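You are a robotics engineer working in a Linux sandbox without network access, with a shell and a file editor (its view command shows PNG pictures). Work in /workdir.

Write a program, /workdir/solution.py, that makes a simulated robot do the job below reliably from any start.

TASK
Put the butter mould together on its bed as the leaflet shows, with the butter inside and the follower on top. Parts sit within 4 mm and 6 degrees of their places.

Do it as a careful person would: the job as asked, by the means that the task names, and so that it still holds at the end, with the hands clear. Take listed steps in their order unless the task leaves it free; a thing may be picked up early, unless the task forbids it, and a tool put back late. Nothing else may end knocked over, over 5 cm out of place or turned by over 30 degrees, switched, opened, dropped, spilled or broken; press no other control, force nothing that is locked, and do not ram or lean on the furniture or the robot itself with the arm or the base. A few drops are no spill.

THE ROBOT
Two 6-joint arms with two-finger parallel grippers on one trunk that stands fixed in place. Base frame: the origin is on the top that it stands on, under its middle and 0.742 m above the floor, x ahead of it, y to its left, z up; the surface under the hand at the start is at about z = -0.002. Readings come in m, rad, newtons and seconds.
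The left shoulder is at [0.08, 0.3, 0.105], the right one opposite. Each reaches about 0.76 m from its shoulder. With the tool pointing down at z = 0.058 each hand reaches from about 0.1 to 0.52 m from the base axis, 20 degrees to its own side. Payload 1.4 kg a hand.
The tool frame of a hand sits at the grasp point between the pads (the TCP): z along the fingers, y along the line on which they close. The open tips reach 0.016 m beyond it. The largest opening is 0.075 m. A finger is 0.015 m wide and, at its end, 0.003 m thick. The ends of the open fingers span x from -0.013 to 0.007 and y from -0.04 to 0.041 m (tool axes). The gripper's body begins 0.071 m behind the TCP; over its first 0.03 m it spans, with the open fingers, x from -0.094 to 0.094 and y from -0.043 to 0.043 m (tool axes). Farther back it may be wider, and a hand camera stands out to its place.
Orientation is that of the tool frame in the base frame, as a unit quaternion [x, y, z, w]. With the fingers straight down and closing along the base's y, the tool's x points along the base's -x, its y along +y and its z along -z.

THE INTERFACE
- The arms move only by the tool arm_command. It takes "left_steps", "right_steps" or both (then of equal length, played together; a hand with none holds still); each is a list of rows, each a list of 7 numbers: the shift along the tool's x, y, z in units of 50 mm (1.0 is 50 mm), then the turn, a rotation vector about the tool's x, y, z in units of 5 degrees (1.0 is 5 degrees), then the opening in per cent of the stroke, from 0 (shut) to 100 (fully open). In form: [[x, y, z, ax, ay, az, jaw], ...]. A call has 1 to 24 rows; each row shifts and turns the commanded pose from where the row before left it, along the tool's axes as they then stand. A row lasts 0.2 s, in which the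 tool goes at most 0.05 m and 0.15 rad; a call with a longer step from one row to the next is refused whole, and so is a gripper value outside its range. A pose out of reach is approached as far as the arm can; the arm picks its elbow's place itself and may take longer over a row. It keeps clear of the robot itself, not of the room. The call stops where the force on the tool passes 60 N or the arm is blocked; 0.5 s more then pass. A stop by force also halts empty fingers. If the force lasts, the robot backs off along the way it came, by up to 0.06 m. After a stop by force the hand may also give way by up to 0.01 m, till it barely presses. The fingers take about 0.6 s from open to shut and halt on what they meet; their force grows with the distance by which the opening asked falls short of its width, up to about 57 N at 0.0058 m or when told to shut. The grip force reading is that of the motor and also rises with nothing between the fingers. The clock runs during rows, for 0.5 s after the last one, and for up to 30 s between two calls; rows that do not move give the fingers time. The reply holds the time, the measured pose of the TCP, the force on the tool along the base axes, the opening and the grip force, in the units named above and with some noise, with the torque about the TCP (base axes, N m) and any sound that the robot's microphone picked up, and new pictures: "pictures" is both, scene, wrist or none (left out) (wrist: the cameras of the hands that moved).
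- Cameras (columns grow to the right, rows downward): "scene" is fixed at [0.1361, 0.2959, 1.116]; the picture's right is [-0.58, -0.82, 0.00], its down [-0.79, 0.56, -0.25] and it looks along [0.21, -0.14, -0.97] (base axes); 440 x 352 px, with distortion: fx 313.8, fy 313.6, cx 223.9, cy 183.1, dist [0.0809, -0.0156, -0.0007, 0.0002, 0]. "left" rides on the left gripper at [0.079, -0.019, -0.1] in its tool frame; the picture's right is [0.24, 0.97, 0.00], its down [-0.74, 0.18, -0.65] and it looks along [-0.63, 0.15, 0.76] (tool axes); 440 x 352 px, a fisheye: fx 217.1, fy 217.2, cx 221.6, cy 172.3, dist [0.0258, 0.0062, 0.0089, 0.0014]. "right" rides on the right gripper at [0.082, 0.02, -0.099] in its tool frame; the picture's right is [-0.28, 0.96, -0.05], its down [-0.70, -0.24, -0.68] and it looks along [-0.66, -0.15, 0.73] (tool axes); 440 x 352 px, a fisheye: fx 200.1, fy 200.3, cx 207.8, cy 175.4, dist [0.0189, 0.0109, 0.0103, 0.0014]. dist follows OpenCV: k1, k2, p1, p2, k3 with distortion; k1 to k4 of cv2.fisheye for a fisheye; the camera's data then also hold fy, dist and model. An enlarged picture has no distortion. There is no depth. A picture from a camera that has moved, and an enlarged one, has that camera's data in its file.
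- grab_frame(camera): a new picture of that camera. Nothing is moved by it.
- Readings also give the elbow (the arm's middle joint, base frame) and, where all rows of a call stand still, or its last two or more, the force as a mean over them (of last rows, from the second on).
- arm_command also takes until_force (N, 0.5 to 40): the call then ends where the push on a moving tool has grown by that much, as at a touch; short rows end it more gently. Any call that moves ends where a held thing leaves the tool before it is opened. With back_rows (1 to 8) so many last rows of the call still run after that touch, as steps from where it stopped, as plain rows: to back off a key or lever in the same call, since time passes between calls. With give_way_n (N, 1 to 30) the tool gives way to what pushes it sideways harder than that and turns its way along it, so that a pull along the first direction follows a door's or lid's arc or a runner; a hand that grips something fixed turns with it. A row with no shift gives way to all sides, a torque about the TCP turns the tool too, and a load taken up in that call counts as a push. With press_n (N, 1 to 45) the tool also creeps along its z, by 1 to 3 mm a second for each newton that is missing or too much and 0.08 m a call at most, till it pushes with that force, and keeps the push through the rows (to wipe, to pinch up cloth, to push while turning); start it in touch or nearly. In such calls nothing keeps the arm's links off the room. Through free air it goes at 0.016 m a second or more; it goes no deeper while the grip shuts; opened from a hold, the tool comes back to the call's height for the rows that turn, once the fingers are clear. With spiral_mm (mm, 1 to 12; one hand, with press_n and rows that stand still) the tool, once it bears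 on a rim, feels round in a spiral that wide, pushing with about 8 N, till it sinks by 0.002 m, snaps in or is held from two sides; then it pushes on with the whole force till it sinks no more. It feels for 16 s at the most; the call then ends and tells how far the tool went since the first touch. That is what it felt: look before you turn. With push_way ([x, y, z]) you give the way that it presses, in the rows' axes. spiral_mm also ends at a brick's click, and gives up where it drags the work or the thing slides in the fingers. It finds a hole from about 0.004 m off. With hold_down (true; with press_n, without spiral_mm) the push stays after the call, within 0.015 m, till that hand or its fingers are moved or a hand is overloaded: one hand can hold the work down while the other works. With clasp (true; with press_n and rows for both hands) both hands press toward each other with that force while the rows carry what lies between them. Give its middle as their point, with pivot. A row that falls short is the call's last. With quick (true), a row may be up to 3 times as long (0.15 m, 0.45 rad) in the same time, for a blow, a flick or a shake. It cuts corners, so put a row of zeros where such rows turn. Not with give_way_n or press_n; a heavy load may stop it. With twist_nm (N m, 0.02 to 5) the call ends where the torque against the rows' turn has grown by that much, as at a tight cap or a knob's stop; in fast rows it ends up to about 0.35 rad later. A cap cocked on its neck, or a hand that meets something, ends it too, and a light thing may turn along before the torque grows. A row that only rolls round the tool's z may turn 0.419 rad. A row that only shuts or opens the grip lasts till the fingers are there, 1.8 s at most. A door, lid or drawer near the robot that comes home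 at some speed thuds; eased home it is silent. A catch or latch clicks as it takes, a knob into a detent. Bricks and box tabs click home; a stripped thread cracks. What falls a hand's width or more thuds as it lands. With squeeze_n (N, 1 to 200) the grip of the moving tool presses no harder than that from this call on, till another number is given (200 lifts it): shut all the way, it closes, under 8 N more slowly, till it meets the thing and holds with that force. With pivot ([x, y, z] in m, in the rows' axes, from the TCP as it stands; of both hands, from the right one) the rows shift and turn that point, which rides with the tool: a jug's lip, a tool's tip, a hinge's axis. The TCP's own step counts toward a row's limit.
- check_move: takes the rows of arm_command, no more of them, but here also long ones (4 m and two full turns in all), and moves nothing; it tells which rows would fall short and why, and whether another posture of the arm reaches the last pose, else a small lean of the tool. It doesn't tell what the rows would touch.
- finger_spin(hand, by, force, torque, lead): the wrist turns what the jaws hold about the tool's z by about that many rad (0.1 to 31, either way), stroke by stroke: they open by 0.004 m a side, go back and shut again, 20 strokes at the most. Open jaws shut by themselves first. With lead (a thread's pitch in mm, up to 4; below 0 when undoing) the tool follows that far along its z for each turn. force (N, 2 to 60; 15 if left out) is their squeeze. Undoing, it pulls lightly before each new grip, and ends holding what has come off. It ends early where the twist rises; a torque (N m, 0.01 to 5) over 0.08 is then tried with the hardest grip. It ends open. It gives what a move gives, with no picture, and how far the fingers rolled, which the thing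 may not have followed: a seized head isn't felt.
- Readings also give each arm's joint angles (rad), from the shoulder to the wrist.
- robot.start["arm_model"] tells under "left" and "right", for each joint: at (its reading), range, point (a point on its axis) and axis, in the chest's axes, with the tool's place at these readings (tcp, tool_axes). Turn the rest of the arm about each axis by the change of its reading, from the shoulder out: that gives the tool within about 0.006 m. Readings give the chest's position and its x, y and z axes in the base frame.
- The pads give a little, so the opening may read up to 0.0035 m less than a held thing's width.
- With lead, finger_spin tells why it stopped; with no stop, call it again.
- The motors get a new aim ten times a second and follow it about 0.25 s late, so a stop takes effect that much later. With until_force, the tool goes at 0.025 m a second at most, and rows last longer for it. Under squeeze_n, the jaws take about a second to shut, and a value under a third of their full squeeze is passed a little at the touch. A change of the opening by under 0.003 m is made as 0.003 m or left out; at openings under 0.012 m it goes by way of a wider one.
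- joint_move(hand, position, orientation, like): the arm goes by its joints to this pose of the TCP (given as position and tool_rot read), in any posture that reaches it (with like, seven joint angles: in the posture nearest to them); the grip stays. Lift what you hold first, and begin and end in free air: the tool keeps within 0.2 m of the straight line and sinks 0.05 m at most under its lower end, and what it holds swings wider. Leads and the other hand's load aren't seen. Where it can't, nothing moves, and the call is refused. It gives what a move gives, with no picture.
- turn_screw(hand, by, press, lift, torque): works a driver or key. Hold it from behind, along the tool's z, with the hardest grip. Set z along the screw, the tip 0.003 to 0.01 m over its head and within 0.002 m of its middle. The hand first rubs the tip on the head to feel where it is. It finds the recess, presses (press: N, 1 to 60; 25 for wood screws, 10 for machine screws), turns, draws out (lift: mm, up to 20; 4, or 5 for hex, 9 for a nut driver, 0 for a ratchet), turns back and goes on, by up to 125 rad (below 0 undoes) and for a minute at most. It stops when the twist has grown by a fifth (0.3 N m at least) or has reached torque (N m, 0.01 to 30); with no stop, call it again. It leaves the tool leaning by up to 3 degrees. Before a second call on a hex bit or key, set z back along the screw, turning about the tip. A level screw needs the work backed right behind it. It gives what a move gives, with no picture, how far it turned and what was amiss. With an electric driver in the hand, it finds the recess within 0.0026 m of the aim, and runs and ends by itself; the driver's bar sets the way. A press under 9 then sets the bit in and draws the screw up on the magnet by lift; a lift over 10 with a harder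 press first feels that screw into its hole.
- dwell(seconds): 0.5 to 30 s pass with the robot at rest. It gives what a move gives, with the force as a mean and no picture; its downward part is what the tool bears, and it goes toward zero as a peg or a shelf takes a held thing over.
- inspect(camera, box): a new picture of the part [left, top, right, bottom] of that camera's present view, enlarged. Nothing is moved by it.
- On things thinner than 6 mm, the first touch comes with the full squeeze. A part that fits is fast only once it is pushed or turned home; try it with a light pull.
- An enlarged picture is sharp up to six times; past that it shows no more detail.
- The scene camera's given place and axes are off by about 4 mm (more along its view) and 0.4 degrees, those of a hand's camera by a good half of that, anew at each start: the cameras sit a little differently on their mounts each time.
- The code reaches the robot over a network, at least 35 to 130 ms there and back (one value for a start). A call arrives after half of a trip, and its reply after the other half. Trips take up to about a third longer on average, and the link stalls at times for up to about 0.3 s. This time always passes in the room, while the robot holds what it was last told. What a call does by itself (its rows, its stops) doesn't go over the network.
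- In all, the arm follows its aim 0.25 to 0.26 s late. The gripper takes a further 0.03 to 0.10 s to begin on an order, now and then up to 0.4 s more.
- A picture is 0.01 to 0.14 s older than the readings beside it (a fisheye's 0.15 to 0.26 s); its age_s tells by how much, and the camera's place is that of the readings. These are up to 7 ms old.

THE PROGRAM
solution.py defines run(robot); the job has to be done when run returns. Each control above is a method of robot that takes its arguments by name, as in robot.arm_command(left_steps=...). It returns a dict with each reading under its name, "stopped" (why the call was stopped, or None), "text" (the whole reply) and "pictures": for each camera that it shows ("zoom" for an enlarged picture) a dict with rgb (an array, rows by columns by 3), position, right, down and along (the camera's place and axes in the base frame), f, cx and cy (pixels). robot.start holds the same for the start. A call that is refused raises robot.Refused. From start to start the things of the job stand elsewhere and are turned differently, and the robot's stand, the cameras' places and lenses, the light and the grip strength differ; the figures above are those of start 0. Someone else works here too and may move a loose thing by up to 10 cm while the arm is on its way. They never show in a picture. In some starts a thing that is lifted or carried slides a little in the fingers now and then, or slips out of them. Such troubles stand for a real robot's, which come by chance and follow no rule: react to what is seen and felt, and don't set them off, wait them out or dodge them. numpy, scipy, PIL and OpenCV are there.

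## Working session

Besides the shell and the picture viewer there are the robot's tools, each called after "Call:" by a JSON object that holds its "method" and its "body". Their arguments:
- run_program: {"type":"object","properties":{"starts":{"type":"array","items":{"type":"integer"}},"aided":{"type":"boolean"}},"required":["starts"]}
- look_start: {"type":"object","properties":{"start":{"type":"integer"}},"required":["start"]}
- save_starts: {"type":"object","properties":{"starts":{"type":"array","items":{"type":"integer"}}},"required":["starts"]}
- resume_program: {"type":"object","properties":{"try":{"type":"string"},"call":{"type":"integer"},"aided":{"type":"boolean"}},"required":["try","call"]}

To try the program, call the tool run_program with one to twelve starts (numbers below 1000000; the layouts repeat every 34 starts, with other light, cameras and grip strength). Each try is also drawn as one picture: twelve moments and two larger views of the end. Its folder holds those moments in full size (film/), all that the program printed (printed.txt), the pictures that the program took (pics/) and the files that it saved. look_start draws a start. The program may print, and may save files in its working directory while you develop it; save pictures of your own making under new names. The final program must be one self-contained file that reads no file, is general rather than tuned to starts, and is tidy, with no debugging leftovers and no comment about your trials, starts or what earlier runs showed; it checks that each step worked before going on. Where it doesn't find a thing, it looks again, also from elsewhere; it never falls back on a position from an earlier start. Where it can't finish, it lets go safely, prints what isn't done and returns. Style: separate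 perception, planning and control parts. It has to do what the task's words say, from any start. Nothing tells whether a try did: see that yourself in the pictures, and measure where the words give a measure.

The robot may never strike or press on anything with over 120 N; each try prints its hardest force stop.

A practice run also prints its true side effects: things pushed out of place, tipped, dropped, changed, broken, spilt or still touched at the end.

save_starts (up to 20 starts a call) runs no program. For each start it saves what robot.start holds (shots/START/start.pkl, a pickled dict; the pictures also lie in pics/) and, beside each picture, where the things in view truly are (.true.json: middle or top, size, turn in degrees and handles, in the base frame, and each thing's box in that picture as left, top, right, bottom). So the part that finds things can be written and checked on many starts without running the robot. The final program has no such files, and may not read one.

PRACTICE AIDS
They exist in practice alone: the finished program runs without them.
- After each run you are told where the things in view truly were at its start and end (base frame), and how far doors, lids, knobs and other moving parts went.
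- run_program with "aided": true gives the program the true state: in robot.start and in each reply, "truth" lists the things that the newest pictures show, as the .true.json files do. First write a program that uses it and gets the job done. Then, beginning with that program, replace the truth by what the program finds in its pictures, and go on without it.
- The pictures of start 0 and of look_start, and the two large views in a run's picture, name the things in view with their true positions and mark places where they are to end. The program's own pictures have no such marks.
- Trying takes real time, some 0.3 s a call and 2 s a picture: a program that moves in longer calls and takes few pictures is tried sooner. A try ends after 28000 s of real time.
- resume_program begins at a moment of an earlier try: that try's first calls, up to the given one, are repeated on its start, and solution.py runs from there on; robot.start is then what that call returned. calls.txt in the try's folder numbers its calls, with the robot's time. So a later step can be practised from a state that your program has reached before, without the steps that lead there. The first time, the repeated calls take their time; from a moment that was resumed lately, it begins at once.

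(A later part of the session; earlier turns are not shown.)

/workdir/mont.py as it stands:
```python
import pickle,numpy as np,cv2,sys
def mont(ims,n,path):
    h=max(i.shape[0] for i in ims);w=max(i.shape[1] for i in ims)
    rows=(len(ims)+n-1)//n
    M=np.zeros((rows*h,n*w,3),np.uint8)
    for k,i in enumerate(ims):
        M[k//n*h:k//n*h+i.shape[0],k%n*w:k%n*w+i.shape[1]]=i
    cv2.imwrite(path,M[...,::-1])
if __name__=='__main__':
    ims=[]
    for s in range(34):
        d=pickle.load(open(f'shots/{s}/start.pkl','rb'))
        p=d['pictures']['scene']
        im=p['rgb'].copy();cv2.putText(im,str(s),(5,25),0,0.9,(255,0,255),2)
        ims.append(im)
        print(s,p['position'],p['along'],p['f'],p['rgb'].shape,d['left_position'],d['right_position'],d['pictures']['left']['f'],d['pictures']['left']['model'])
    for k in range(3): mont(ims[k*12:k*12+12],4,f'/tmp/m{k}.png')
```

View /tmp/m0.png

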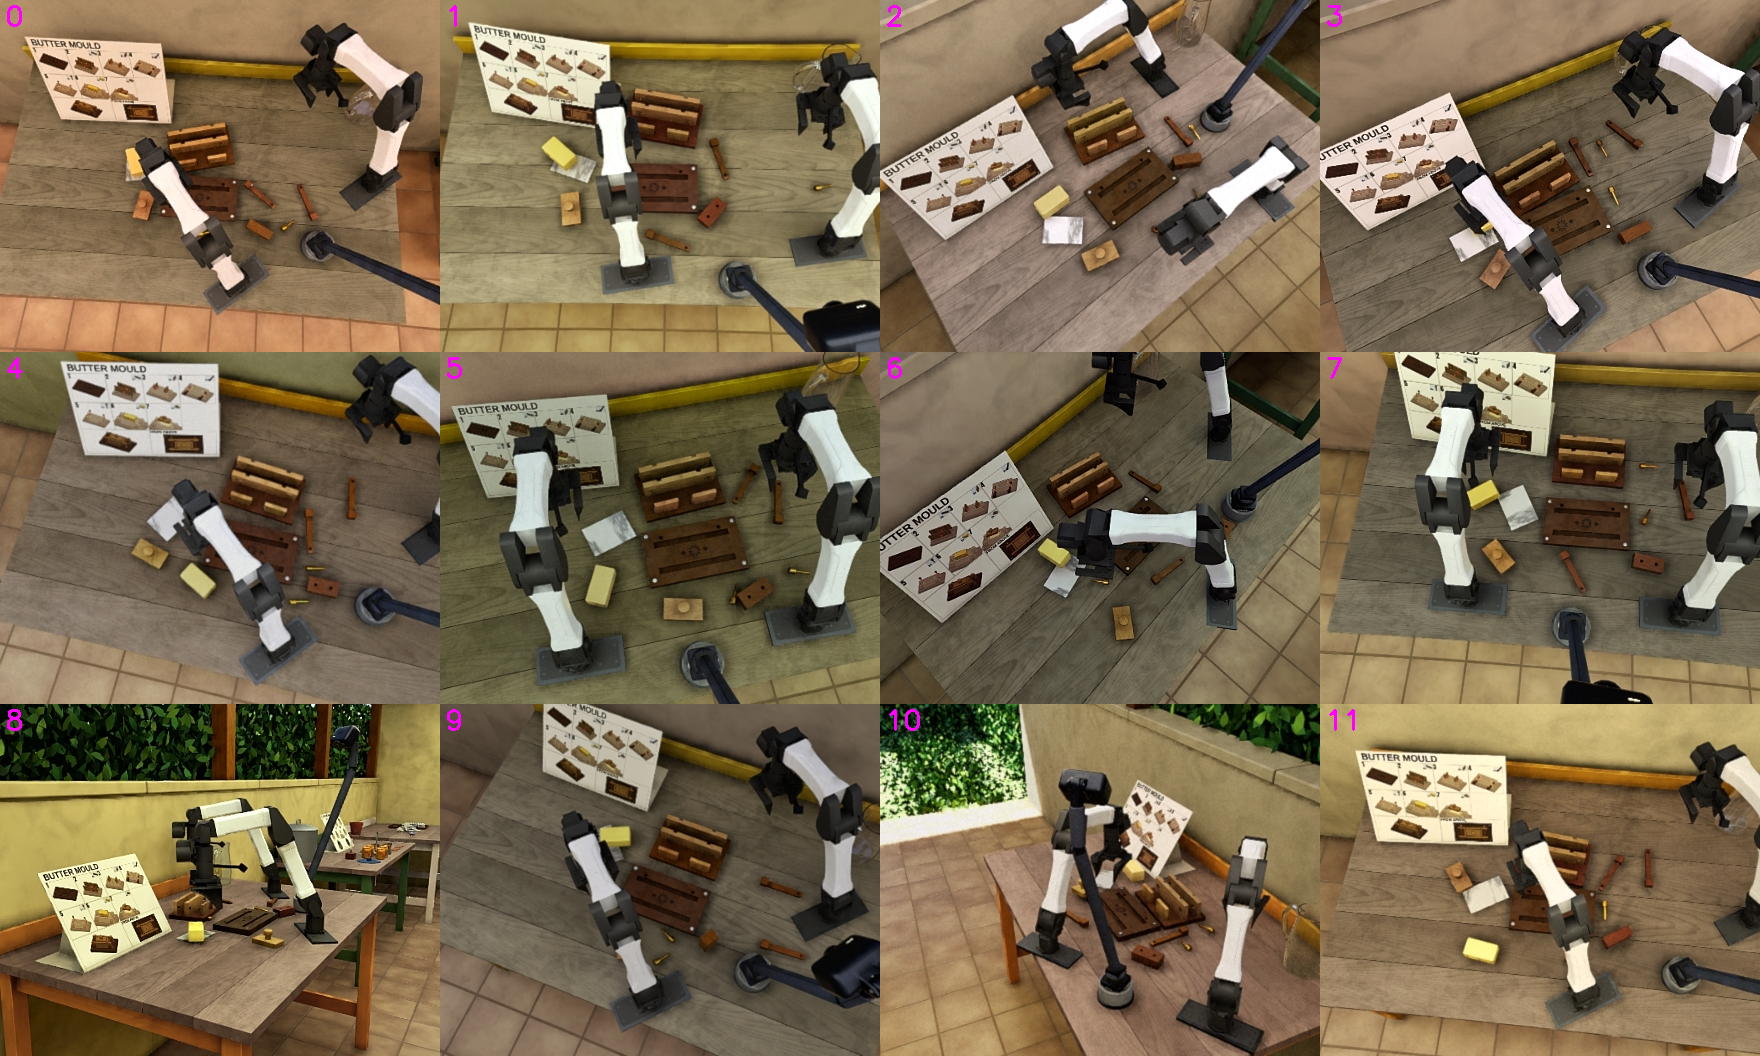

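View /tmp/m1.png

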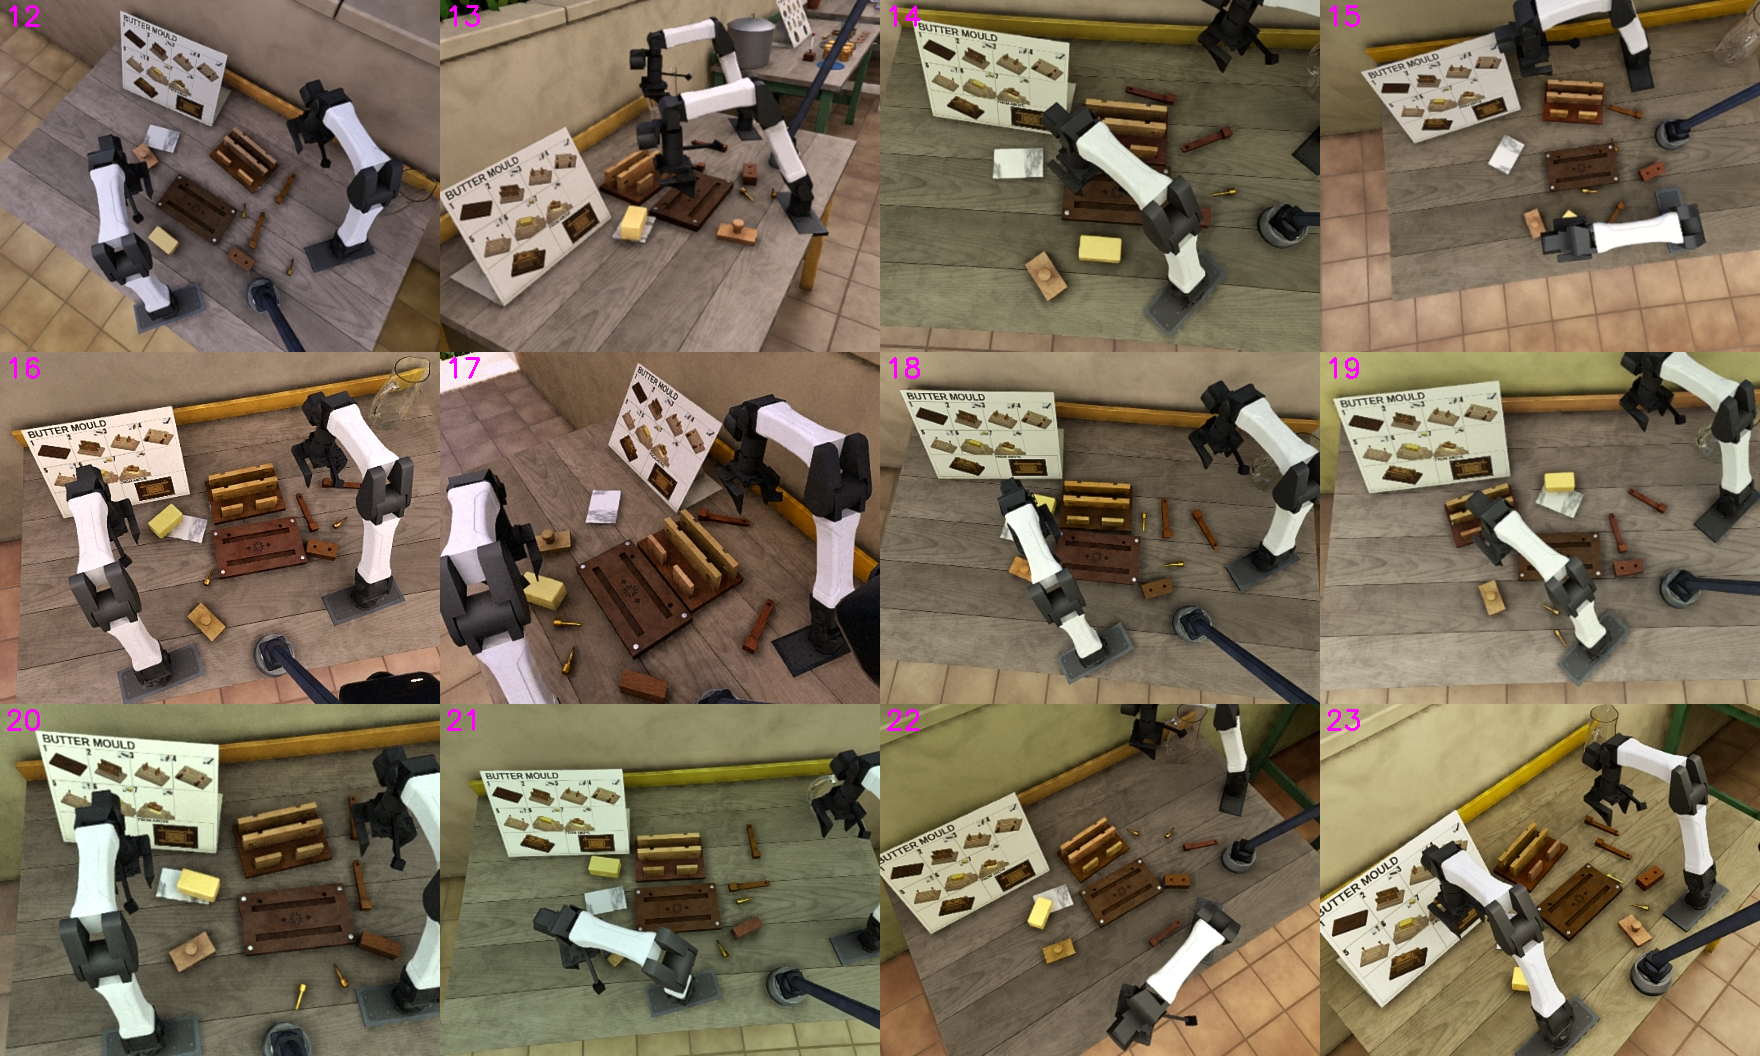

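View /tmp/m2.png

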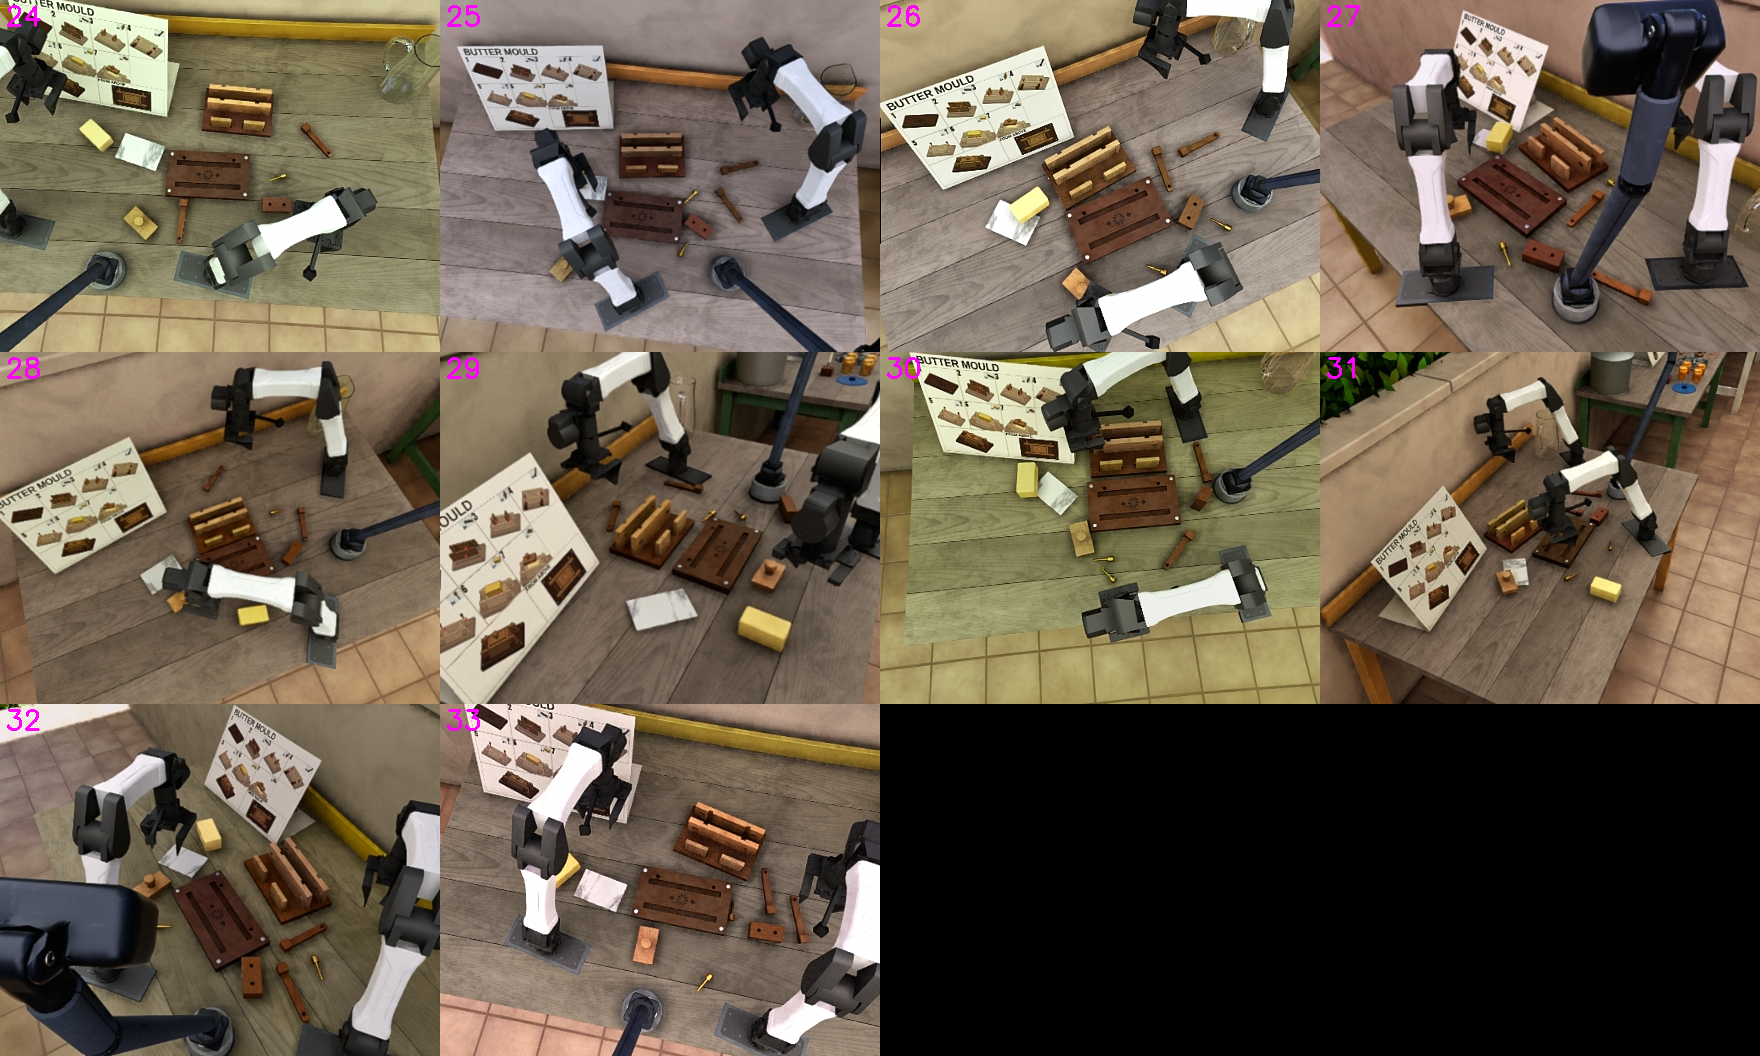

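```bash
cd /workdir; cat > solution.py <<'E'
import numpy as np, pickle, time
def run(robot):
    print(robot.start.get('truth'))
    print([a for a in dir(robot)])
    for box in [(30,20,220,155),(35,40,125,85),(120,40,220,90),(40,80,130,120),(110,80,215,125),(40,112,130,155),(130,112,215,155),(230,90,340,185),(230,170,365,265),(335,140,400,215),(285,250,360,315),(150,155,230,215),(160,220,225,275)]:
        t=time.time()
        r=robot.inspect(camera='scene',box=list(box))
        p=r['pictures']['zoom']
        print(time.time()-t,r['text'],{k:(v if k!='rgb' else v.shape) for k,v in p.items()})
    print(r.keys())
E
```

```text
(no output)
```

Call:
{"method": "run_program", "body": {"starts": [20], "aided": true}}

```text
start 20: the program ran to its end; ended at 1 s after 13 calls; force stops 0; side effects: none; picture: runs/003_start20/film.png
truly, at the start (base frame, m): long mould side middle [0.516, -0.093, 0.035], turned -85.0 degrees; short mould end middle [0.449, -0.042, 0.031], turned 96.0 degrees; tie bar middle [0.357, -0.274, 0.008], turned -95.0 degrees; brass pin middle [0.103, -0.056, 0.003], turned 52.0 degrees; long mould side middle [0.567, -0.089, 0.035], turned -85.0 degrees; short mould end middle [0.458, -0.154, 0.031], turned 95.0 degrees; tie bar middle [0.556, -0.31, 0.008], turned -101.0 degrees; brass pin middle [0.138, -0.162, 0.003], turned -76.0 degrees; butter pat middle [0.411, 0.145, 0.028], turned 64.0 degrees; knobbed follower middle [0.247, 0.182, 0.023], turned -69.0 degrees; marble slab middle [0.425, 0.18, 0.0], turned -108.0 degrees; pin holder middle [0.191, -0.267, 0.018], turned -119.0 degrees; butter mould leaflet middle [0.65, 0.266, 0.128], turned -104.0 degrees; board holder middle [0.51, -0.093,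 0.005], turned -85.0 degrees; buttermilk jug middle [0.577, -0.635, 0.101], turned 96.0 degrees
truly, at the end (base frame, m): long mould side middle [0.516, -0.093, 0.035], turned -85.0 degrees; short mould end middle [0.449, -0.042, 0.031], turned 96.0 degrees; tie bar middle [0.357, -0.274, 0.008], turned -95.0 degrees; brass pin middle [0.103, -0.056, 0.003], turned 52.0 degrees; long mould side middle [0.567, -0.089, 0.035], turned -85.0 degrees; short mould end middle [0.458, -0.154, 0.031], turned 95.0 degrees; tie bar middle [0.556, -0.31, 0.008], turned -101.0 degrees; brass pin middle [0.138, -0.162, 0.003], turned -76.0 degrees; butter pat middle [0.411, 0.145, 0.028], turned 64.0 degrees; knobbed follower middle [0.247, 0.182, 0.023], turned -69.0 degrees; marble slab middle [0.425, 0.18, 0.0], turned -108.0 degrees; pin holder middle [0.191, -0.267, 0.018], turned -119.0 degrees; butter mould leaflet middle [0.65, 0.266, 0.128], turned -104.0 degrees; board holder middle [0.51, -0.093, 0.005], turned -85.0 degrees; buttermilk jug middle [0.577, -0.635, 0.101], turned 96.0 degrees
  0.14  , -0.3687]), 'along': array([ 0.3645, -0.0555, -0.9295]), 'f': 2105.8, 'cx': 946.7, 'cy': 377.7, 'age_s': 0.102, 'rgb': (351, 440, 3)}
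0.29152488708496094 5.20 times; it has an f, cx and cy of its own {'position': array([0.0125, 0.1204, 1.0407]), 'right': array([-0.1506, -0.9886,  0.    ]), 'down': array([-0.919 ,  0.14  , -0.3687]), 'along': array([ 0.3645, -0.0555, -0.9295]), 'f': 2185.7, 'cx': 526.8, 'cy': 386.5, 'age_s': 0.095, 'rgb': (351, 440, 3)}
0.3056368827819824 3.70 times; it has an f, cx and cy of its own {'position': array([0.0125, 0.1204, 1.0407]), 'right': array([-0.1506, -0.9886,  0.    ]), 'down': array([-0.919 ,  0.14  , -0.3687]), 'along': array([ 0.3645, -0.0555, -0.9295]), 'f': 1556.0, 'cx': 23.7, 'cy': 310.7, 'age_s': 0.099, 'rgb': (351, 440, 3)}
0.30003881454467773 3.29 times; it has an f, cx and cy of its own {'position': array([0.0125, 0.1204, 1.0407]), 'right': array([-0.1506, -0.9886,  0.    ]), 'down': array([-0.919 ,  0.14  , -0.3687]), 'along': array([ 0.3645, -0.0555, -0.9295]), 'f': 1381.0, 'cx': 5.6, 'cy': 33.5, 'age_s': 0.102, 'rgb': (351, 440, 3)}
0.29216957092285156 4.71 times; it has an f, cx and cy of its own {'position': array([0.0125, 0.1204, 1.0407]), 'right': array([-0.1506, -0.9886,  0.    ]), 'down': array([-0.919 ,  0.14  , -0.3687]), 'along': array([ 0.3645, -0.0555, -0.9295]), 'f': 1976.8, 'cx': -412.4, 'cy': 159.8, 'age_s': 0.105, 'rgb': (351, 440, 3)}
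0.2632429599761963 5.45 times; it has an f, cx and cy of its own {'position': array([0.0125, 0.1204, 1.0407]), 'right': array([-0.1506, -0.9886,  0.    ]), 'down': array([-0.919 ,  0.14  , -0.3687]), 'along': array([ 0.3645, -0.0555, -0.9295]), 'f': 2290.3, 'cx': -269.8, 'cy': -409.6, 'age_s': 0.122, 'rgb': (351, 440, 3)}
0.3072774410247803 5.51 times; it has an f, cx and cy of its own {'position': array([0.0125, 0.1204, 1.0407]), 'right': array([-0.1506, -0.9886,  0.    ]), 'down': array([-0.919 ,  0.14  , -0.3687]), 'along': array([ 0.3645, -0.0555, -0.9295]), 'f': 2316.4, 'cx': 449.5, 'cy': 115.6, 'age_s': 0.125, 'rgb': (351, 440, 3)}
0.285449743270874 6.41 times; it has an f, cx and cy of its own {'position': array([0.0125, 0.1204, 1.0407]), 'right': array([-0.1506, -0.9886,  0.    ]), 'down': array([-0.919 ,  0.14  , -0.3687]), 'along': array([ 0.3645, -0.0555, -0.9295]), 'f': 2693.2, 'cx': 470.4, 'cy': -292.8, 'age_s': 0.096, 'rgb': (351, 440, 3)}
dict_keys(['stopped', 'text', '6.41 times; it has an f, cx and cy of its own', 'truth', 'pictures'])
```

Call:
{"method": "look_start", "body": {"start": 20}}

```text
time: 0.0
left_position: [0.3955, 0.2967, 0.1167]
left_tool_rot: [0.0, 1.0, -0.002, -0.01]
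left_wrist_force: [-0.4, -0.6, -0.5]
left_torque: [-0.03, -0.01, 0.01]
left_grip_width: 0.075
left_finger_force: 0.2
left_joint angles: [0.007, 0.438, 0.0, 1.325, 1.396, 1.566, 0.007]
left_elbow: [0.1921, 0.299, 0.344]
right_position: [0.3963, -0.2966, 0.1216]
right_tool_rot: [-0.001, 1.0, 0.002, -0.015]
right_wrist_force: [-0.1, -0.1, 0.9]
right_torque: [-0.02, -0.02, -0.01]
right_grip_width: 0.075
right_finger_force: 0.0
right_joint angles: [0.007, 0.454, 0.0, 1.286, 1.431, 1.567, 0.005]
right_elbow: [0.1959, -0.299, 0.3418]
chest position: [0.0001, -0.0001, 0.1051]
chest axes: [[1.0, 0.0, 0.0], [0.0, 1.0, 0.0], [0.0, 0.0, 1.0]]
pictures: runs/004_start20/pics/000_scene.png, runs/004_start20/pics/000_right.png, runs/004_start20/pics/000_left.png
```

```bash
cd /workdir; ls -R runs/003_start20; head -c 5000 runs/003_start20/printed.txt; cat runs/003_start20/calls.txt; python3 -c "
from mont import *
import glob
f=sorted(glob.glob('runs/003_start20/pics/*zoom*.png'))
print(f)
mont([cv2.imread(x)[...,::-1] for x in f[:7]],4,'/tmp/a.png')
mont([cv2.imread(x)[...,::-1] for x in f[7:]],3,'/tmp/b.png')
"
```

```text
runs/003_start20:
calls.txt
film
film.png
pics
printed.txt
solution.py

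runs/003_start20/film:
00_0s.png
01_0s.png
02_0s.png
03_0s.png
04_0s.png
05_0s.png
06_1s.png
07_1s.png
08_1s.png
09_1s.png
10_1s.png
11_1s.png

runs/003_start20/pics:
000_left.json
000_left.png
000_right.json
000_right.png
000_scene.json
000_scene.png
001_zoom.json
001_zoom.png
002_zoom.json
002_zoom.png
003_zoom.json
003_zoom.png
004_zoom.json
004_zoom.png
005_zoom.json
005_zoom.png
006_zoom.json
006_zoom.png
007_zoom.json
007_zoom.png
008_zoom.json
008_zoom.png
009_zoom.json
009_zoom.png
010_zoom.json
010_zoom.png
011_zoom.json
011_zoom.png
012_zoom.json
012_zoom.png
013_zoom.json
013_zoom.png
[{'name': 'long mould side', 'centre': [0.516, -0.093, 0.035], 'size': [0.214, 0.016, 0.067], 'yaw': -85.0, 'tilt': 0, 'foot_top_z': [0.001, 0.068]}, {'name': 'short mould end', 'centre': [0.449, -0.042, 0.031], 'size': [0.07, 0.012, 0.059], 'yaw': 96.0, 'tilt': 0, 'foot_top_z': [0.001, 0.06]}, {'name': 'tie bar', 'centre': [0.357, -0.274, 0.008], 'size': [0.026, 0.141, 0.024], 'yaw': -95.0, 'tilt': 0, 'foot_top_z': [-0.004, 0.02]}, {'name': 'brass pin', 'centre': [0.103, -0.056, 0.003], 'size': [0.018, 0.018, 0.061], 'yaw': 52.0, 'tilt': 82, 'foot_top_z': [-0.014, 0.02]}, {'name': 'long mould side', 'centre': [0.567, -0.089, 0.035], 'size': [0.214, 0.016, 0.067], 'yaw': -85.0, 'tilt': 0, 'foot_top_z': [0.001, 0.068]}, {'name': 'short mould end', 'centre': [0.458, -0.154, 0.031], 'size': [0.07, 0.012, 0.059], 'yaw': 95.0, 'tilt': 0, 'foot_top_z': [0.001, 0.06]}, {'name': 'tie bar', 'centre': [0.556, -0.31, 0.008], 'size': [0.026, 0.141, 0.024], 'yaw': -101.0, 'tilt': 0, 'foot_top_z': [-0.004, 0.02]}, {'name': 'brass pin', 'centre': [0.138, -0.162, 0.003], 'size': [0.018, 0.018, 0.061], 'yaw': -76.0, 'tilt': 82, 'foot_top_z': [-0.012, 0.018]}, {'name': 'butter pat', 'centre': [0.411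, 0.145, 0.028], 'size': [0.1, 0.054, 0.047], 'yaw': 64.0, 'tilt': 0, 'foot_top_z': [0.004, 0.051]}, {'name': 'knobbed follower', 'centre': [0.247, 0.182, 0.023], 'size': [0.103, 0.057, 0.054], 'yaw': -69.0, 'tilt': 0, 'foot_top_z': [-0.004, 0.05]}, {'name': 'marble slab', 'centre': [0.425, 0.18, 0.0], 'size': [0.14, 0.081, 0.008], 'yaw': -108.0, 'tilt': 0, 'foot_top_z': [-0.004, 0.005]}, {'name': 'pin holder', 'centre': [0.191, -0.267, 0.018], 'size': [0.092, 0.045, 0.033], 'yaw': -119.0, 'tilt': 90, 'foot_top_z': [-0.004, 0.041]}, {'name': 'butter mould leaflet', 'centre': [0.65, 0.266, 0.128], 'size': [0.417, 0.191, 0.263], 'yaw': -104.0, 'tilt': 0, 'foot_top_z': [-0.004, 0.259]}, {'name': 'board holder', 'centre': [0.51, -0.093, 0.005], 'size': [0.24, 0.159, 0.018], 'yaw': -85.0, 'tilt': 0, 'foot_top_z': [-0.004, 0.014]}, {'name': 'buttermilk jug', 'centre': [0.577, -0.635, 0.101], 'size': [0.175, 0.119, 0.21], 'yaw': 96.0, 'tilt': 0, 'foot_top_z': [-0.004, 0.206], 'handles': [[0.568, -0.555, 0.13]]}]
['Refused', '__class__', '__copy__', '__deepcopy__', '__delattr__', '__dict__', '__dir__', '__doc__', '__eq__', '__firstlineno__', '__format__', '__ge__', '__getattr__', '__getattribute__', '__getstate__', '__gt__', '__hash__', '__init__', '__init_subclass__', '__le__', '__lt__', '__module__', '__ne__', '__new__', '__reduce__', '__reduce_ex__', '__repr__', '__setattr__', '__sizeof__', '__static_attributes__', '__str__', '__subclasshook__', '__weakref__', '_answer', '_n', 'start']
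0.4338996410369873 2.35 times; it has an f, cx and cy of its own {'position': array([0.0125, 0.1204, 1.0407]), 'right': array([-0.1506, -0.9886,  0.    ]), 'down': array([-0.919 ,  0.14  , -0.3687]), 'along': array([ 0.3645, -0.0555, -0.9295]), 'f': 989.0, 'cx': 467.2, 'cy': 377.1, 'age_s': 0.115, 'rgb': (351, 440, 3)}
0.3090391159057617 5.02 times; it has an f, cx and cy of its own {'position': array([0.0125, 0.1204, 1.0407]), 'right': array([-0.1506, -0.9886,  0.    ]), 'down': array([-0.919 ,  0.14  , -0.3687]), 'along': array([ 0.3645, -0.0555, -0.9295]), 'f': 2107.8, 'cx': 969.0, 'cy': 727.3, 'age_s': 0.108, 'rgb': (351, 440, 3)}
0.27169060707092285 4.44 times; it has an f, cx and cy of its own {'position': array([0.0125, 0.1204, 1.0407]), 'right': array([-0.1506, -0.9886,  0.    ]), 'down': array([-0.919 ,  0.14  , -0.3687]), 'along': array([ 0.3645, -0.0555, -0.9295]), 'f': 1864.7, 'cx': 491.7, 'cy': 656.0, 'age_s': 0.102, 'rgb': (351, 440, 3)}
0.30572509765625 5.01 times; it has an f, cx and cy of its own {'position': array([0.0125, 0.1204, 1.0407]), 'right': array([-0.1506, -0.9886,  0.    ]), 'down': array([-0.919 ,  0.14  , -0.3687]), 'along': array([ 0.3645, -0.0555, -0.9295]), 'f': 2105.8, 'cx': 945.9, 'cy': 543.1, 'age_s': 0.105, 'rgb': (351, 440, 3)}
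0.3098785877227783 4.22 times; it has an f, cx and cy of its own {'position': array([0.0125, 0.1204, 1.0407]), 'right': array([-0.1506, -0.9886,  0.    ]), 'down': array([-0.919 ,  0.14  , -0.3687]), 'along': array([ 0.3645, -0.0555, -0.9295]), 'f': 1773.4, 'cx': 510.0, 'cy': 476.3, 'age_s': 0.118, 'rgb': (351, 440, 3)}
0.2795379161834717 5.01 times; it has an f, cx and cy of its own {'position': array([0.0125, 0.1204, 1.0407]), 'right': array([-0.1506, -0.9886,  0.    ]), 'down': array([-0.919 ,  0.14  , -0.3687]), 'along': array([ 0.3645, -0.0555, -0.9295]), 'f': 2105.8, 'cx': 946.7, 'cy': 377.7, 'age_s': 0.102, 'rgb': (351, 440, 3)}
0.29152488708496094 5.20 times; it has an f, cx and cy of its own {'position': array([0.0125, 0.1204, 1.0407]), 'right': array([-0.1506, -0.9886,  0.    ]), 'down': array([-0.919 ,  0.14  , -0.3687]), 'along': array([ 0.3645, -0.0555, -0.9295]), 'f': 2185.7, 'cx': 526.8, 'cy': 386.5, 'age_s': 0.095, 'rgb': (351, 440, 3)}
0.3056368827819824 3.70 times; it has an 1 0.1 s inspect
2 0.1 s inspect
3 0.2 s inspect
4 0.2 s inspect
5 0.3 s inspect
6 0.4 s inspect
7 0.4 s inspect
8 0.5 s inspect
9 0.6 s inspect
10 0.6 s inspect
11 0.7 s inspect
12 0.8 s inspect
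13 0.8 s inspect
['runs/003_start20/pics/001_zoom.png', 'runs/003_start20/pics/002_zoom.png', 'runs/003_start20/pics/003_zoom.png', 'runs/003_start20/pics/004_zoom.png', 'runs/003_start20/pics/005_zoom.png', 'runs/003_start20/pics/006_zoom.png', 'runs/003_start20/pics/007_zoom.png', 'runs/003_start20/pics/008_zoom.png', 'runs/003_start20/pics/009_zoom.png', 'runs/003_start20/pics/010_zoom.png', 'runs/003_start20/pics/011_zoom.png', 'runs/003_start20/pics/012_zoom.png', 'runs/003_start20/pics/013_zoom.png']
```

View /tmp/a.png

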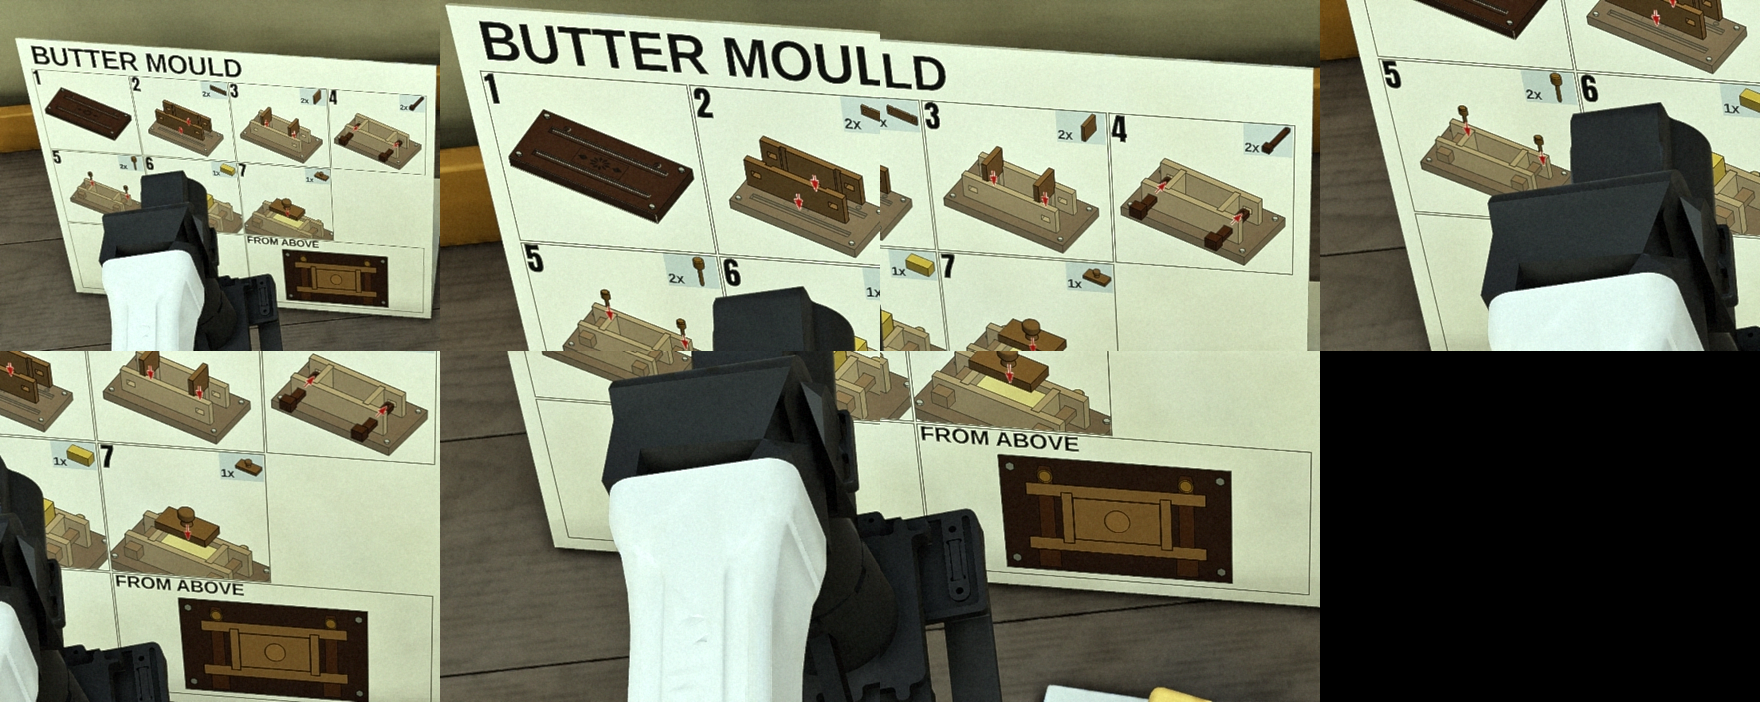

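View /tmp/b.png

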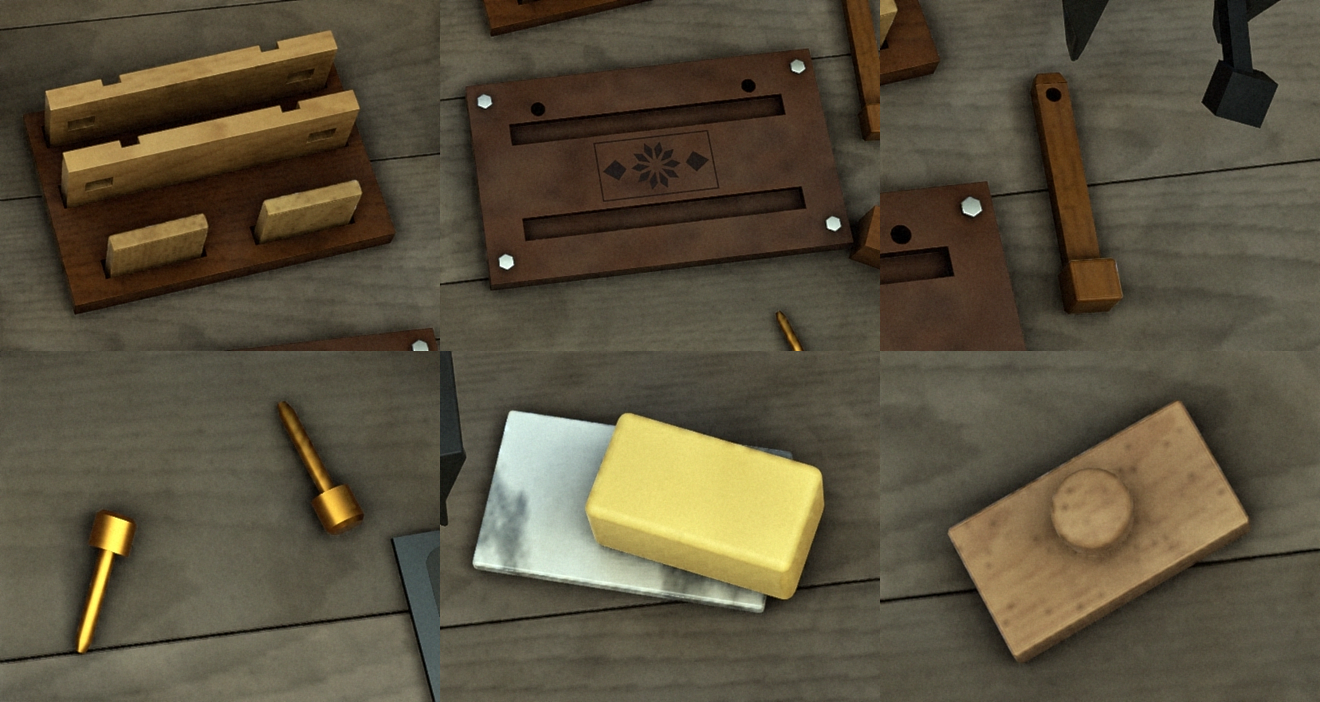

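View /workdir/runs/003_start20/film.png

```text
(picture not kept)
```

```bash
cd /workdir; python3 -c "
import json,glob,numpy as np
for s in range(34):
    try: T=json.load(open(f'shots/{s}/pics/000_scene.true.json'))['things']
    except: print(s,'none'); continue
    o=[]
    ab={'long mould side':'L','short mould end':'S','tie bar':'T','brass pin':'P','butter pat':'B','knobbed follower':'F','board holder':'H','pin holder':'PH','buttermilk jug':'J','marble slab':'M','butter mould leaflet':'Lf'}
    T.sort(key=lambda t:t['name'])
    for t in T:
        a=ab.get(t['name'],t['name'])
        if a in ('L','S','M','Lf'): continue
        o.append('%s(%.2f,%.2f,%d%s)'%(a,t['centre'][0],t['centre'][1],t['yaw'],(' t%d'%t['tilt']) if t['tilt'] not in (0,82) else ''))
    print(s,' '.join(o),[ (t['size'][0],int(t['yaw']),t['tilt']) for t in T if t['name'].startswith('long')],[t['foot_top_z'][0] for t in T if t['name'].startswith('board')])
"
```

```text
0 H(0.53,0.13,-115) P(0.26,0.28,145) P(0.11,0.04,-179) B(0.61,0.35,-19) J(0.30,-0.43,82) F(0.46,0.41,131) PH(0.16,0.13,-155 t90) T(0.14,-0.07,-106) T(0.26,0.05,103) [(0.207, -115, 0), (0.207, -115, 0)] [-0.002]
1 H(0.57,0.14,-109) P(0.52,0.29,51) P(0.25,-0.34,11) B(0.48,0.50,-140) J(0.59,-0.37,83) F(0.29,0.48,180) PH(0.22,0.04,-49) T(0.15,0.19,151) T(0.40,-0.02,98) [(0.222, -109, 0), (0.222, -109, 0)] [-0.004]
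2 H(0.38,-0.18,174) P(0.25,0.20,168) P(0.10,0.00,-3) B(0.68,-0.05,-175 t5) F(0.64,0.18,-9) PH(0.21,0.08,155 t90) T(0.40,0.26,-137) T(0.15,-0.04,179) [(0.225, 174, 0), (0.225, 174, 0)] [-0.004]
3 H(0.46,0.09,-98) P(0.40,-0.16,79) P(0.25,-0.07,74) B(0.45,0.30,-100) J(0.54,-0.43,55) F(0.31,0.37,-72) PH(0.12,-0.03,-104 t90) T(0.40,-0.25,-83) T(0.42,-0.08,75) [(0.221, -98, 0), (0.221, -98, 0)] [-0.008]
4 H(0.47,0.05,-144) P(0.18,0.07,147) P(0.13,0.17,149) B(0.35,0.38,-166) J(0.19,-0.48,106) F(0.50,0.45,-154) PH(0.13,0.09,-138) T(0.28,0.01,55) T(0.29,-0.16,-130) [(0.207, -144, 0), (0.207, -144, 0)] [-0.003]
5 H(0.49,-0.03,-84) P(0.16,-0.12,-119) P(0.19,-0.31,164) B(0.23,0.23,-22) J(0.71,-0.50,117) F(0.14,0.02,79) PH(0.15,-0.17,-66) T(0.48,-0.23,50) T(0.41,-0.31,-106) [(0.214, -84, 0), (0.214, -84, 0)] [-0.009]
6 H(0.52,-0.01,-138) P(0.43,0.32,-93) B(0.58,0.25,151 t7) J(0.38,-0.50,65) F(0.34,0.43,-77) PH(0.06,0.11,-114) T(0.32,-0.06,-121) T(0.22,0.26,134) [(0.196, -138, 0), (0.196, -138, 0)] [0.0]
7 H(0.51,-0.03,-91) P(0.51,-0.21,-176) P(0.34,-0.21,-113) B(0.36,0.29,123 t5) J(0.67,-0.55,147) F(0.18,0.23,-136) PH(0.20,-0.21,-98) T(0.15,0.00,121) T(0.41,-0.32,-80) [(0.198, -91, 0), (0.198, -91, 0)] [-0.005]
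8 H(0.45,-0.01,-116) P(0.40,0.09,133) P(0.18,-0.01,60) B(0.47,0.32,-93) J(0.29,-0.53,74) F(0.24,0.39,132) PH(0.11,0.06,-149) T(0.11,-0.12,154) T(0.33,-0.18,41) [(0.197, -116, 0), (0.197, -116, 0)] [-0.006]
9 H(0.44,-0.01,-137) P(0.15,0.22,-171) P(0.21,0.17,-71) B(0.57,0.19,-112) J(0.22,-0.46,67) F(0.24,0.30,-24) PH(0.13,0.08,-168 t90) T(0.02,-0.11,137) T(0.19,-0.21,133) [(0.2, -137, 0), (0.2, -137, 0)] [-0.005]
10 none
11 H(0.52,0.18,-128) P(0.28,0.11,67) B(0.32,0.52,50) J(0.41,-0.43,22) F(0.58,0.49,-177 t5) PH(0.18,0.12,-88 t90) T(0.35,-0.09,-118) T(0.39,0.03,32) [(0.21, -128, 0), (0.21, -128, 0)] [-0.006]
12 H(0.47,-0.09,-150) P(0.06,-0.12,-128) P(0.28,-0.03,-110) B(0.27,0.26,35) J(0.18,-0.48,81) F(0.59,0.26,-160 t5) PH(0.13,0.03,-140) T(0.20,-0.06,-128) T(0.32,-0.21,-139) [(0.2, -150, 0), (0.2, -150, 0)] [-0.006]
13 H(0.52,0.08,-132) P(0.19,0.21,23) P(0.10,0.20,161) B(0.56,0.35,-107) J(0.39,-0.43,42) F(0.28,0.40,156) PH(0.15,0.09,-105) T(0.35,-0.01,-120) T(0.24,-0.15,-127) [(0.217, -131, 0), (0.217, -132, 0)] [-0.001]
14 H(0.47,0.11,-140) P(0.16,0.04,-36) B(0.28,0.38,41) J(0.18,-0.42,29) F(0.33,0.53,-9) PH(0.18,0.15,-141) T(0.50,-0.04,-61) T(0.29,-0.05,-23) [(0.224, -140, 0), (0.224, -140, 0)] [-0.005]
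15 H(0.32,-0.18,166) P(0.21,-0.00,-173) P(0.33,0.15,74) B(0.41,0.25,-48) F(0.54,0.23,-80) PH(0.10,0.12,-167) T(0.27,0.26,-43) T(0.14,-0.12,-118) [(0.195, 166, 0), (0.195, 166, 0)] [-0.005]
16 H(0.48,-0.10,-97) P(0.27,0.10,-127) P(0.29,-0.34,-161) B(0.47,0.17,116) J(0.60,-0.64,103) F(0.14,0.14,-153) PH(0.23,-0.24,-122) T(0.36,-0.26,-92) T(0.41,-0.41,155) [(0.206, -97, 0), (0.206, -97, 0)] [-0.003]
17 H(0.37,-0.11,-169) P(0.23,0.24,-121) P(0.32,0.23,154) B(0.42,0.27,-132) F(0.57,0.21,80) PH(0.11,0.11,-128 t90) T(0.14,-0.18,-143) T(0.47,-0.26,146) [(0.221, -169, 0), (0.221, -169, 0)] [-0.002]
18 H(0.47,0.09,-120) P(0.18,-0.05,-25) P(0.35,-0.03,57) B(0.56,0.25,-130) J(0.30,-0.46,68) F(0.38,0.38,40) PH(0.14,0.04,-102) T(0.33,-0.10,-116) T(0.23,-0.20,89) [(0.213, -120, 0), (0.213, -120, 0)] [-0.01]
19 H(0.57,0.26,-116) P(0.22,0.31,-72) P(0.14,0.35,78) B(0.48,0.01,48) J(0.23,-0.42,62) F(0.37,0.41,-23) PH(0.15,0.06,-125) T(0.24,0.00,-120) T(0.25,-0.14,-77) [(0.194, -116, 0), (0.194, -116, 0)] [-0.007]
20 H(0.51,-0.09,-85) P(0.10,-0.06,52) P(0.14,-0.16,-76) B(0.41,0.14,64) J(0.58,-0.64,96) F(0.25,0.18,-69) PH(0.19,-0.27,-119 t90) T(0.36,-0.27,-95) T(0.56,-0.31,-101) [(0.214, -85, 0), (0.214, -85, 0)] [-0.004]
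21 H(0.49,0.22,-102) P(0.15,0.15,-77) P(0.29,0.02,-176) B(0.52,0.44,-113) J(0.55,-0.36,77) F(0.24,0.48,32) PH(0.19,0.05,-79 t90) T(0.33,-0.01,173) T(0.49,-0.08,-99) [(0.211, -102, 0), (0.211, -102, 0)] [-0.006]
22 P(0.26,-0.03,163) P(0.39,0.01,-103) B(0.60,0.43,90) J(0.34,-0.41,29) F(0.49,0.52,-141) T(0.18,0.35,146) T(0.14,-0.02,121) [(0.202, -124, 0), (0.202, -124, 0)] []
23 none
24 P(0.17,-0.42,-161) P(0.38,-0.42,30) B(0.38,0.15,60) F(0.15,-0.06,-119) PH(0.29,-0.43,-79) T(0.18,-0.17,97) T(0.53,-0.52,142) [(0.196, -83, 0), (0.196, -83, 0)] []
25 H(0.45,0.04,-116) P(0.27,-0.01,18) P(0.13,0.09,40) B(0.50,0.30,-18) J(0.34,-0.51,119) F(0.25,0.44,114) PH(0.17,0.01,-152) T(0.28,-0.21,168) T(0.18,-0.12,98) [(0.2, -116, 0), (0.2, -116, 0)] [-0.002]
26 H(0.47,0.16,-122) P(0.15,0.34,-85) P(0.04,0.13,-95) B(0.56,0.35,67 t6) J(0.26,-0.46,120) F(0.31,0.48,166) PH(0.14,0.14,-90) T(0.27,0.05,44) T(0.20,-0.08,146) [(0.221, -121, 0), (0.221, -122, 0)] [0.0]
27 H(0.49,-0.02,-146) P(0.34,-0.17,128) P(0.13,0.16,108) B(0.57,0.18,-19) J(0.15,-0.47,108) F(0.29,0.32,111) PH(0.11,0.07,-116) T(0.26,-0.06,45) T(0.03,-0.10,-31) [(0.225, -146, 0), (0.225, -146, 0)] [-0.002]
28 H(0.45,0.01,-147) P(0.25,-0.09,119) P(0.22,0.19,-23) B(0.29,0.30,-160) J(0.13,-0.48,69) F(0.52,0.29,48) PH(0.18,0.07,-117 t90) T(0.15,-0.05,14) T(0.51,-0.18,160) [(0.196, -147, 0), (0.196, -147, 0)] [-0.008]
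29 H(0.40,-0.12,-168) P(0.16,-0.00,150) P(0.23,-0.06,-95) B(0.51,0.26,-80) F(0.34,0.18,-172) PH(0.07,0.10,-141 t90) T(0.40,-0.27,-57) T(0.14,-0.22,-166) [(0.195, -168, 0), (0.195, -168, 0)] [-0.007]
30 H(0.29,-0.20,171) P(0.45,0.18,-149) P(0.45,0.13,75) B(0.63,-0.17,78 t6) F(0.50,0.05,90) PH(0.12,0.03,-39 t90) T(0.22,0.16,-51) T(0.06,-0.11,178) [(0.221, 171, 0), (0.221, 171, 0)] [-0.002]
31 H(0.51,0.06,-154) P(0.43,0.38,102) P(0.22,0.29,147) B(0.35,0.50,-50) J(0.17,-0.42,46) F(0.65,0.32,85) PH(0.17,0.13,-146) T(0.27,0.02,-143) T(0.14,-0.05,-125) [(0.204, -154, 0), (0.204, -154, 0)] [-0.005]
32 none
33 none
```

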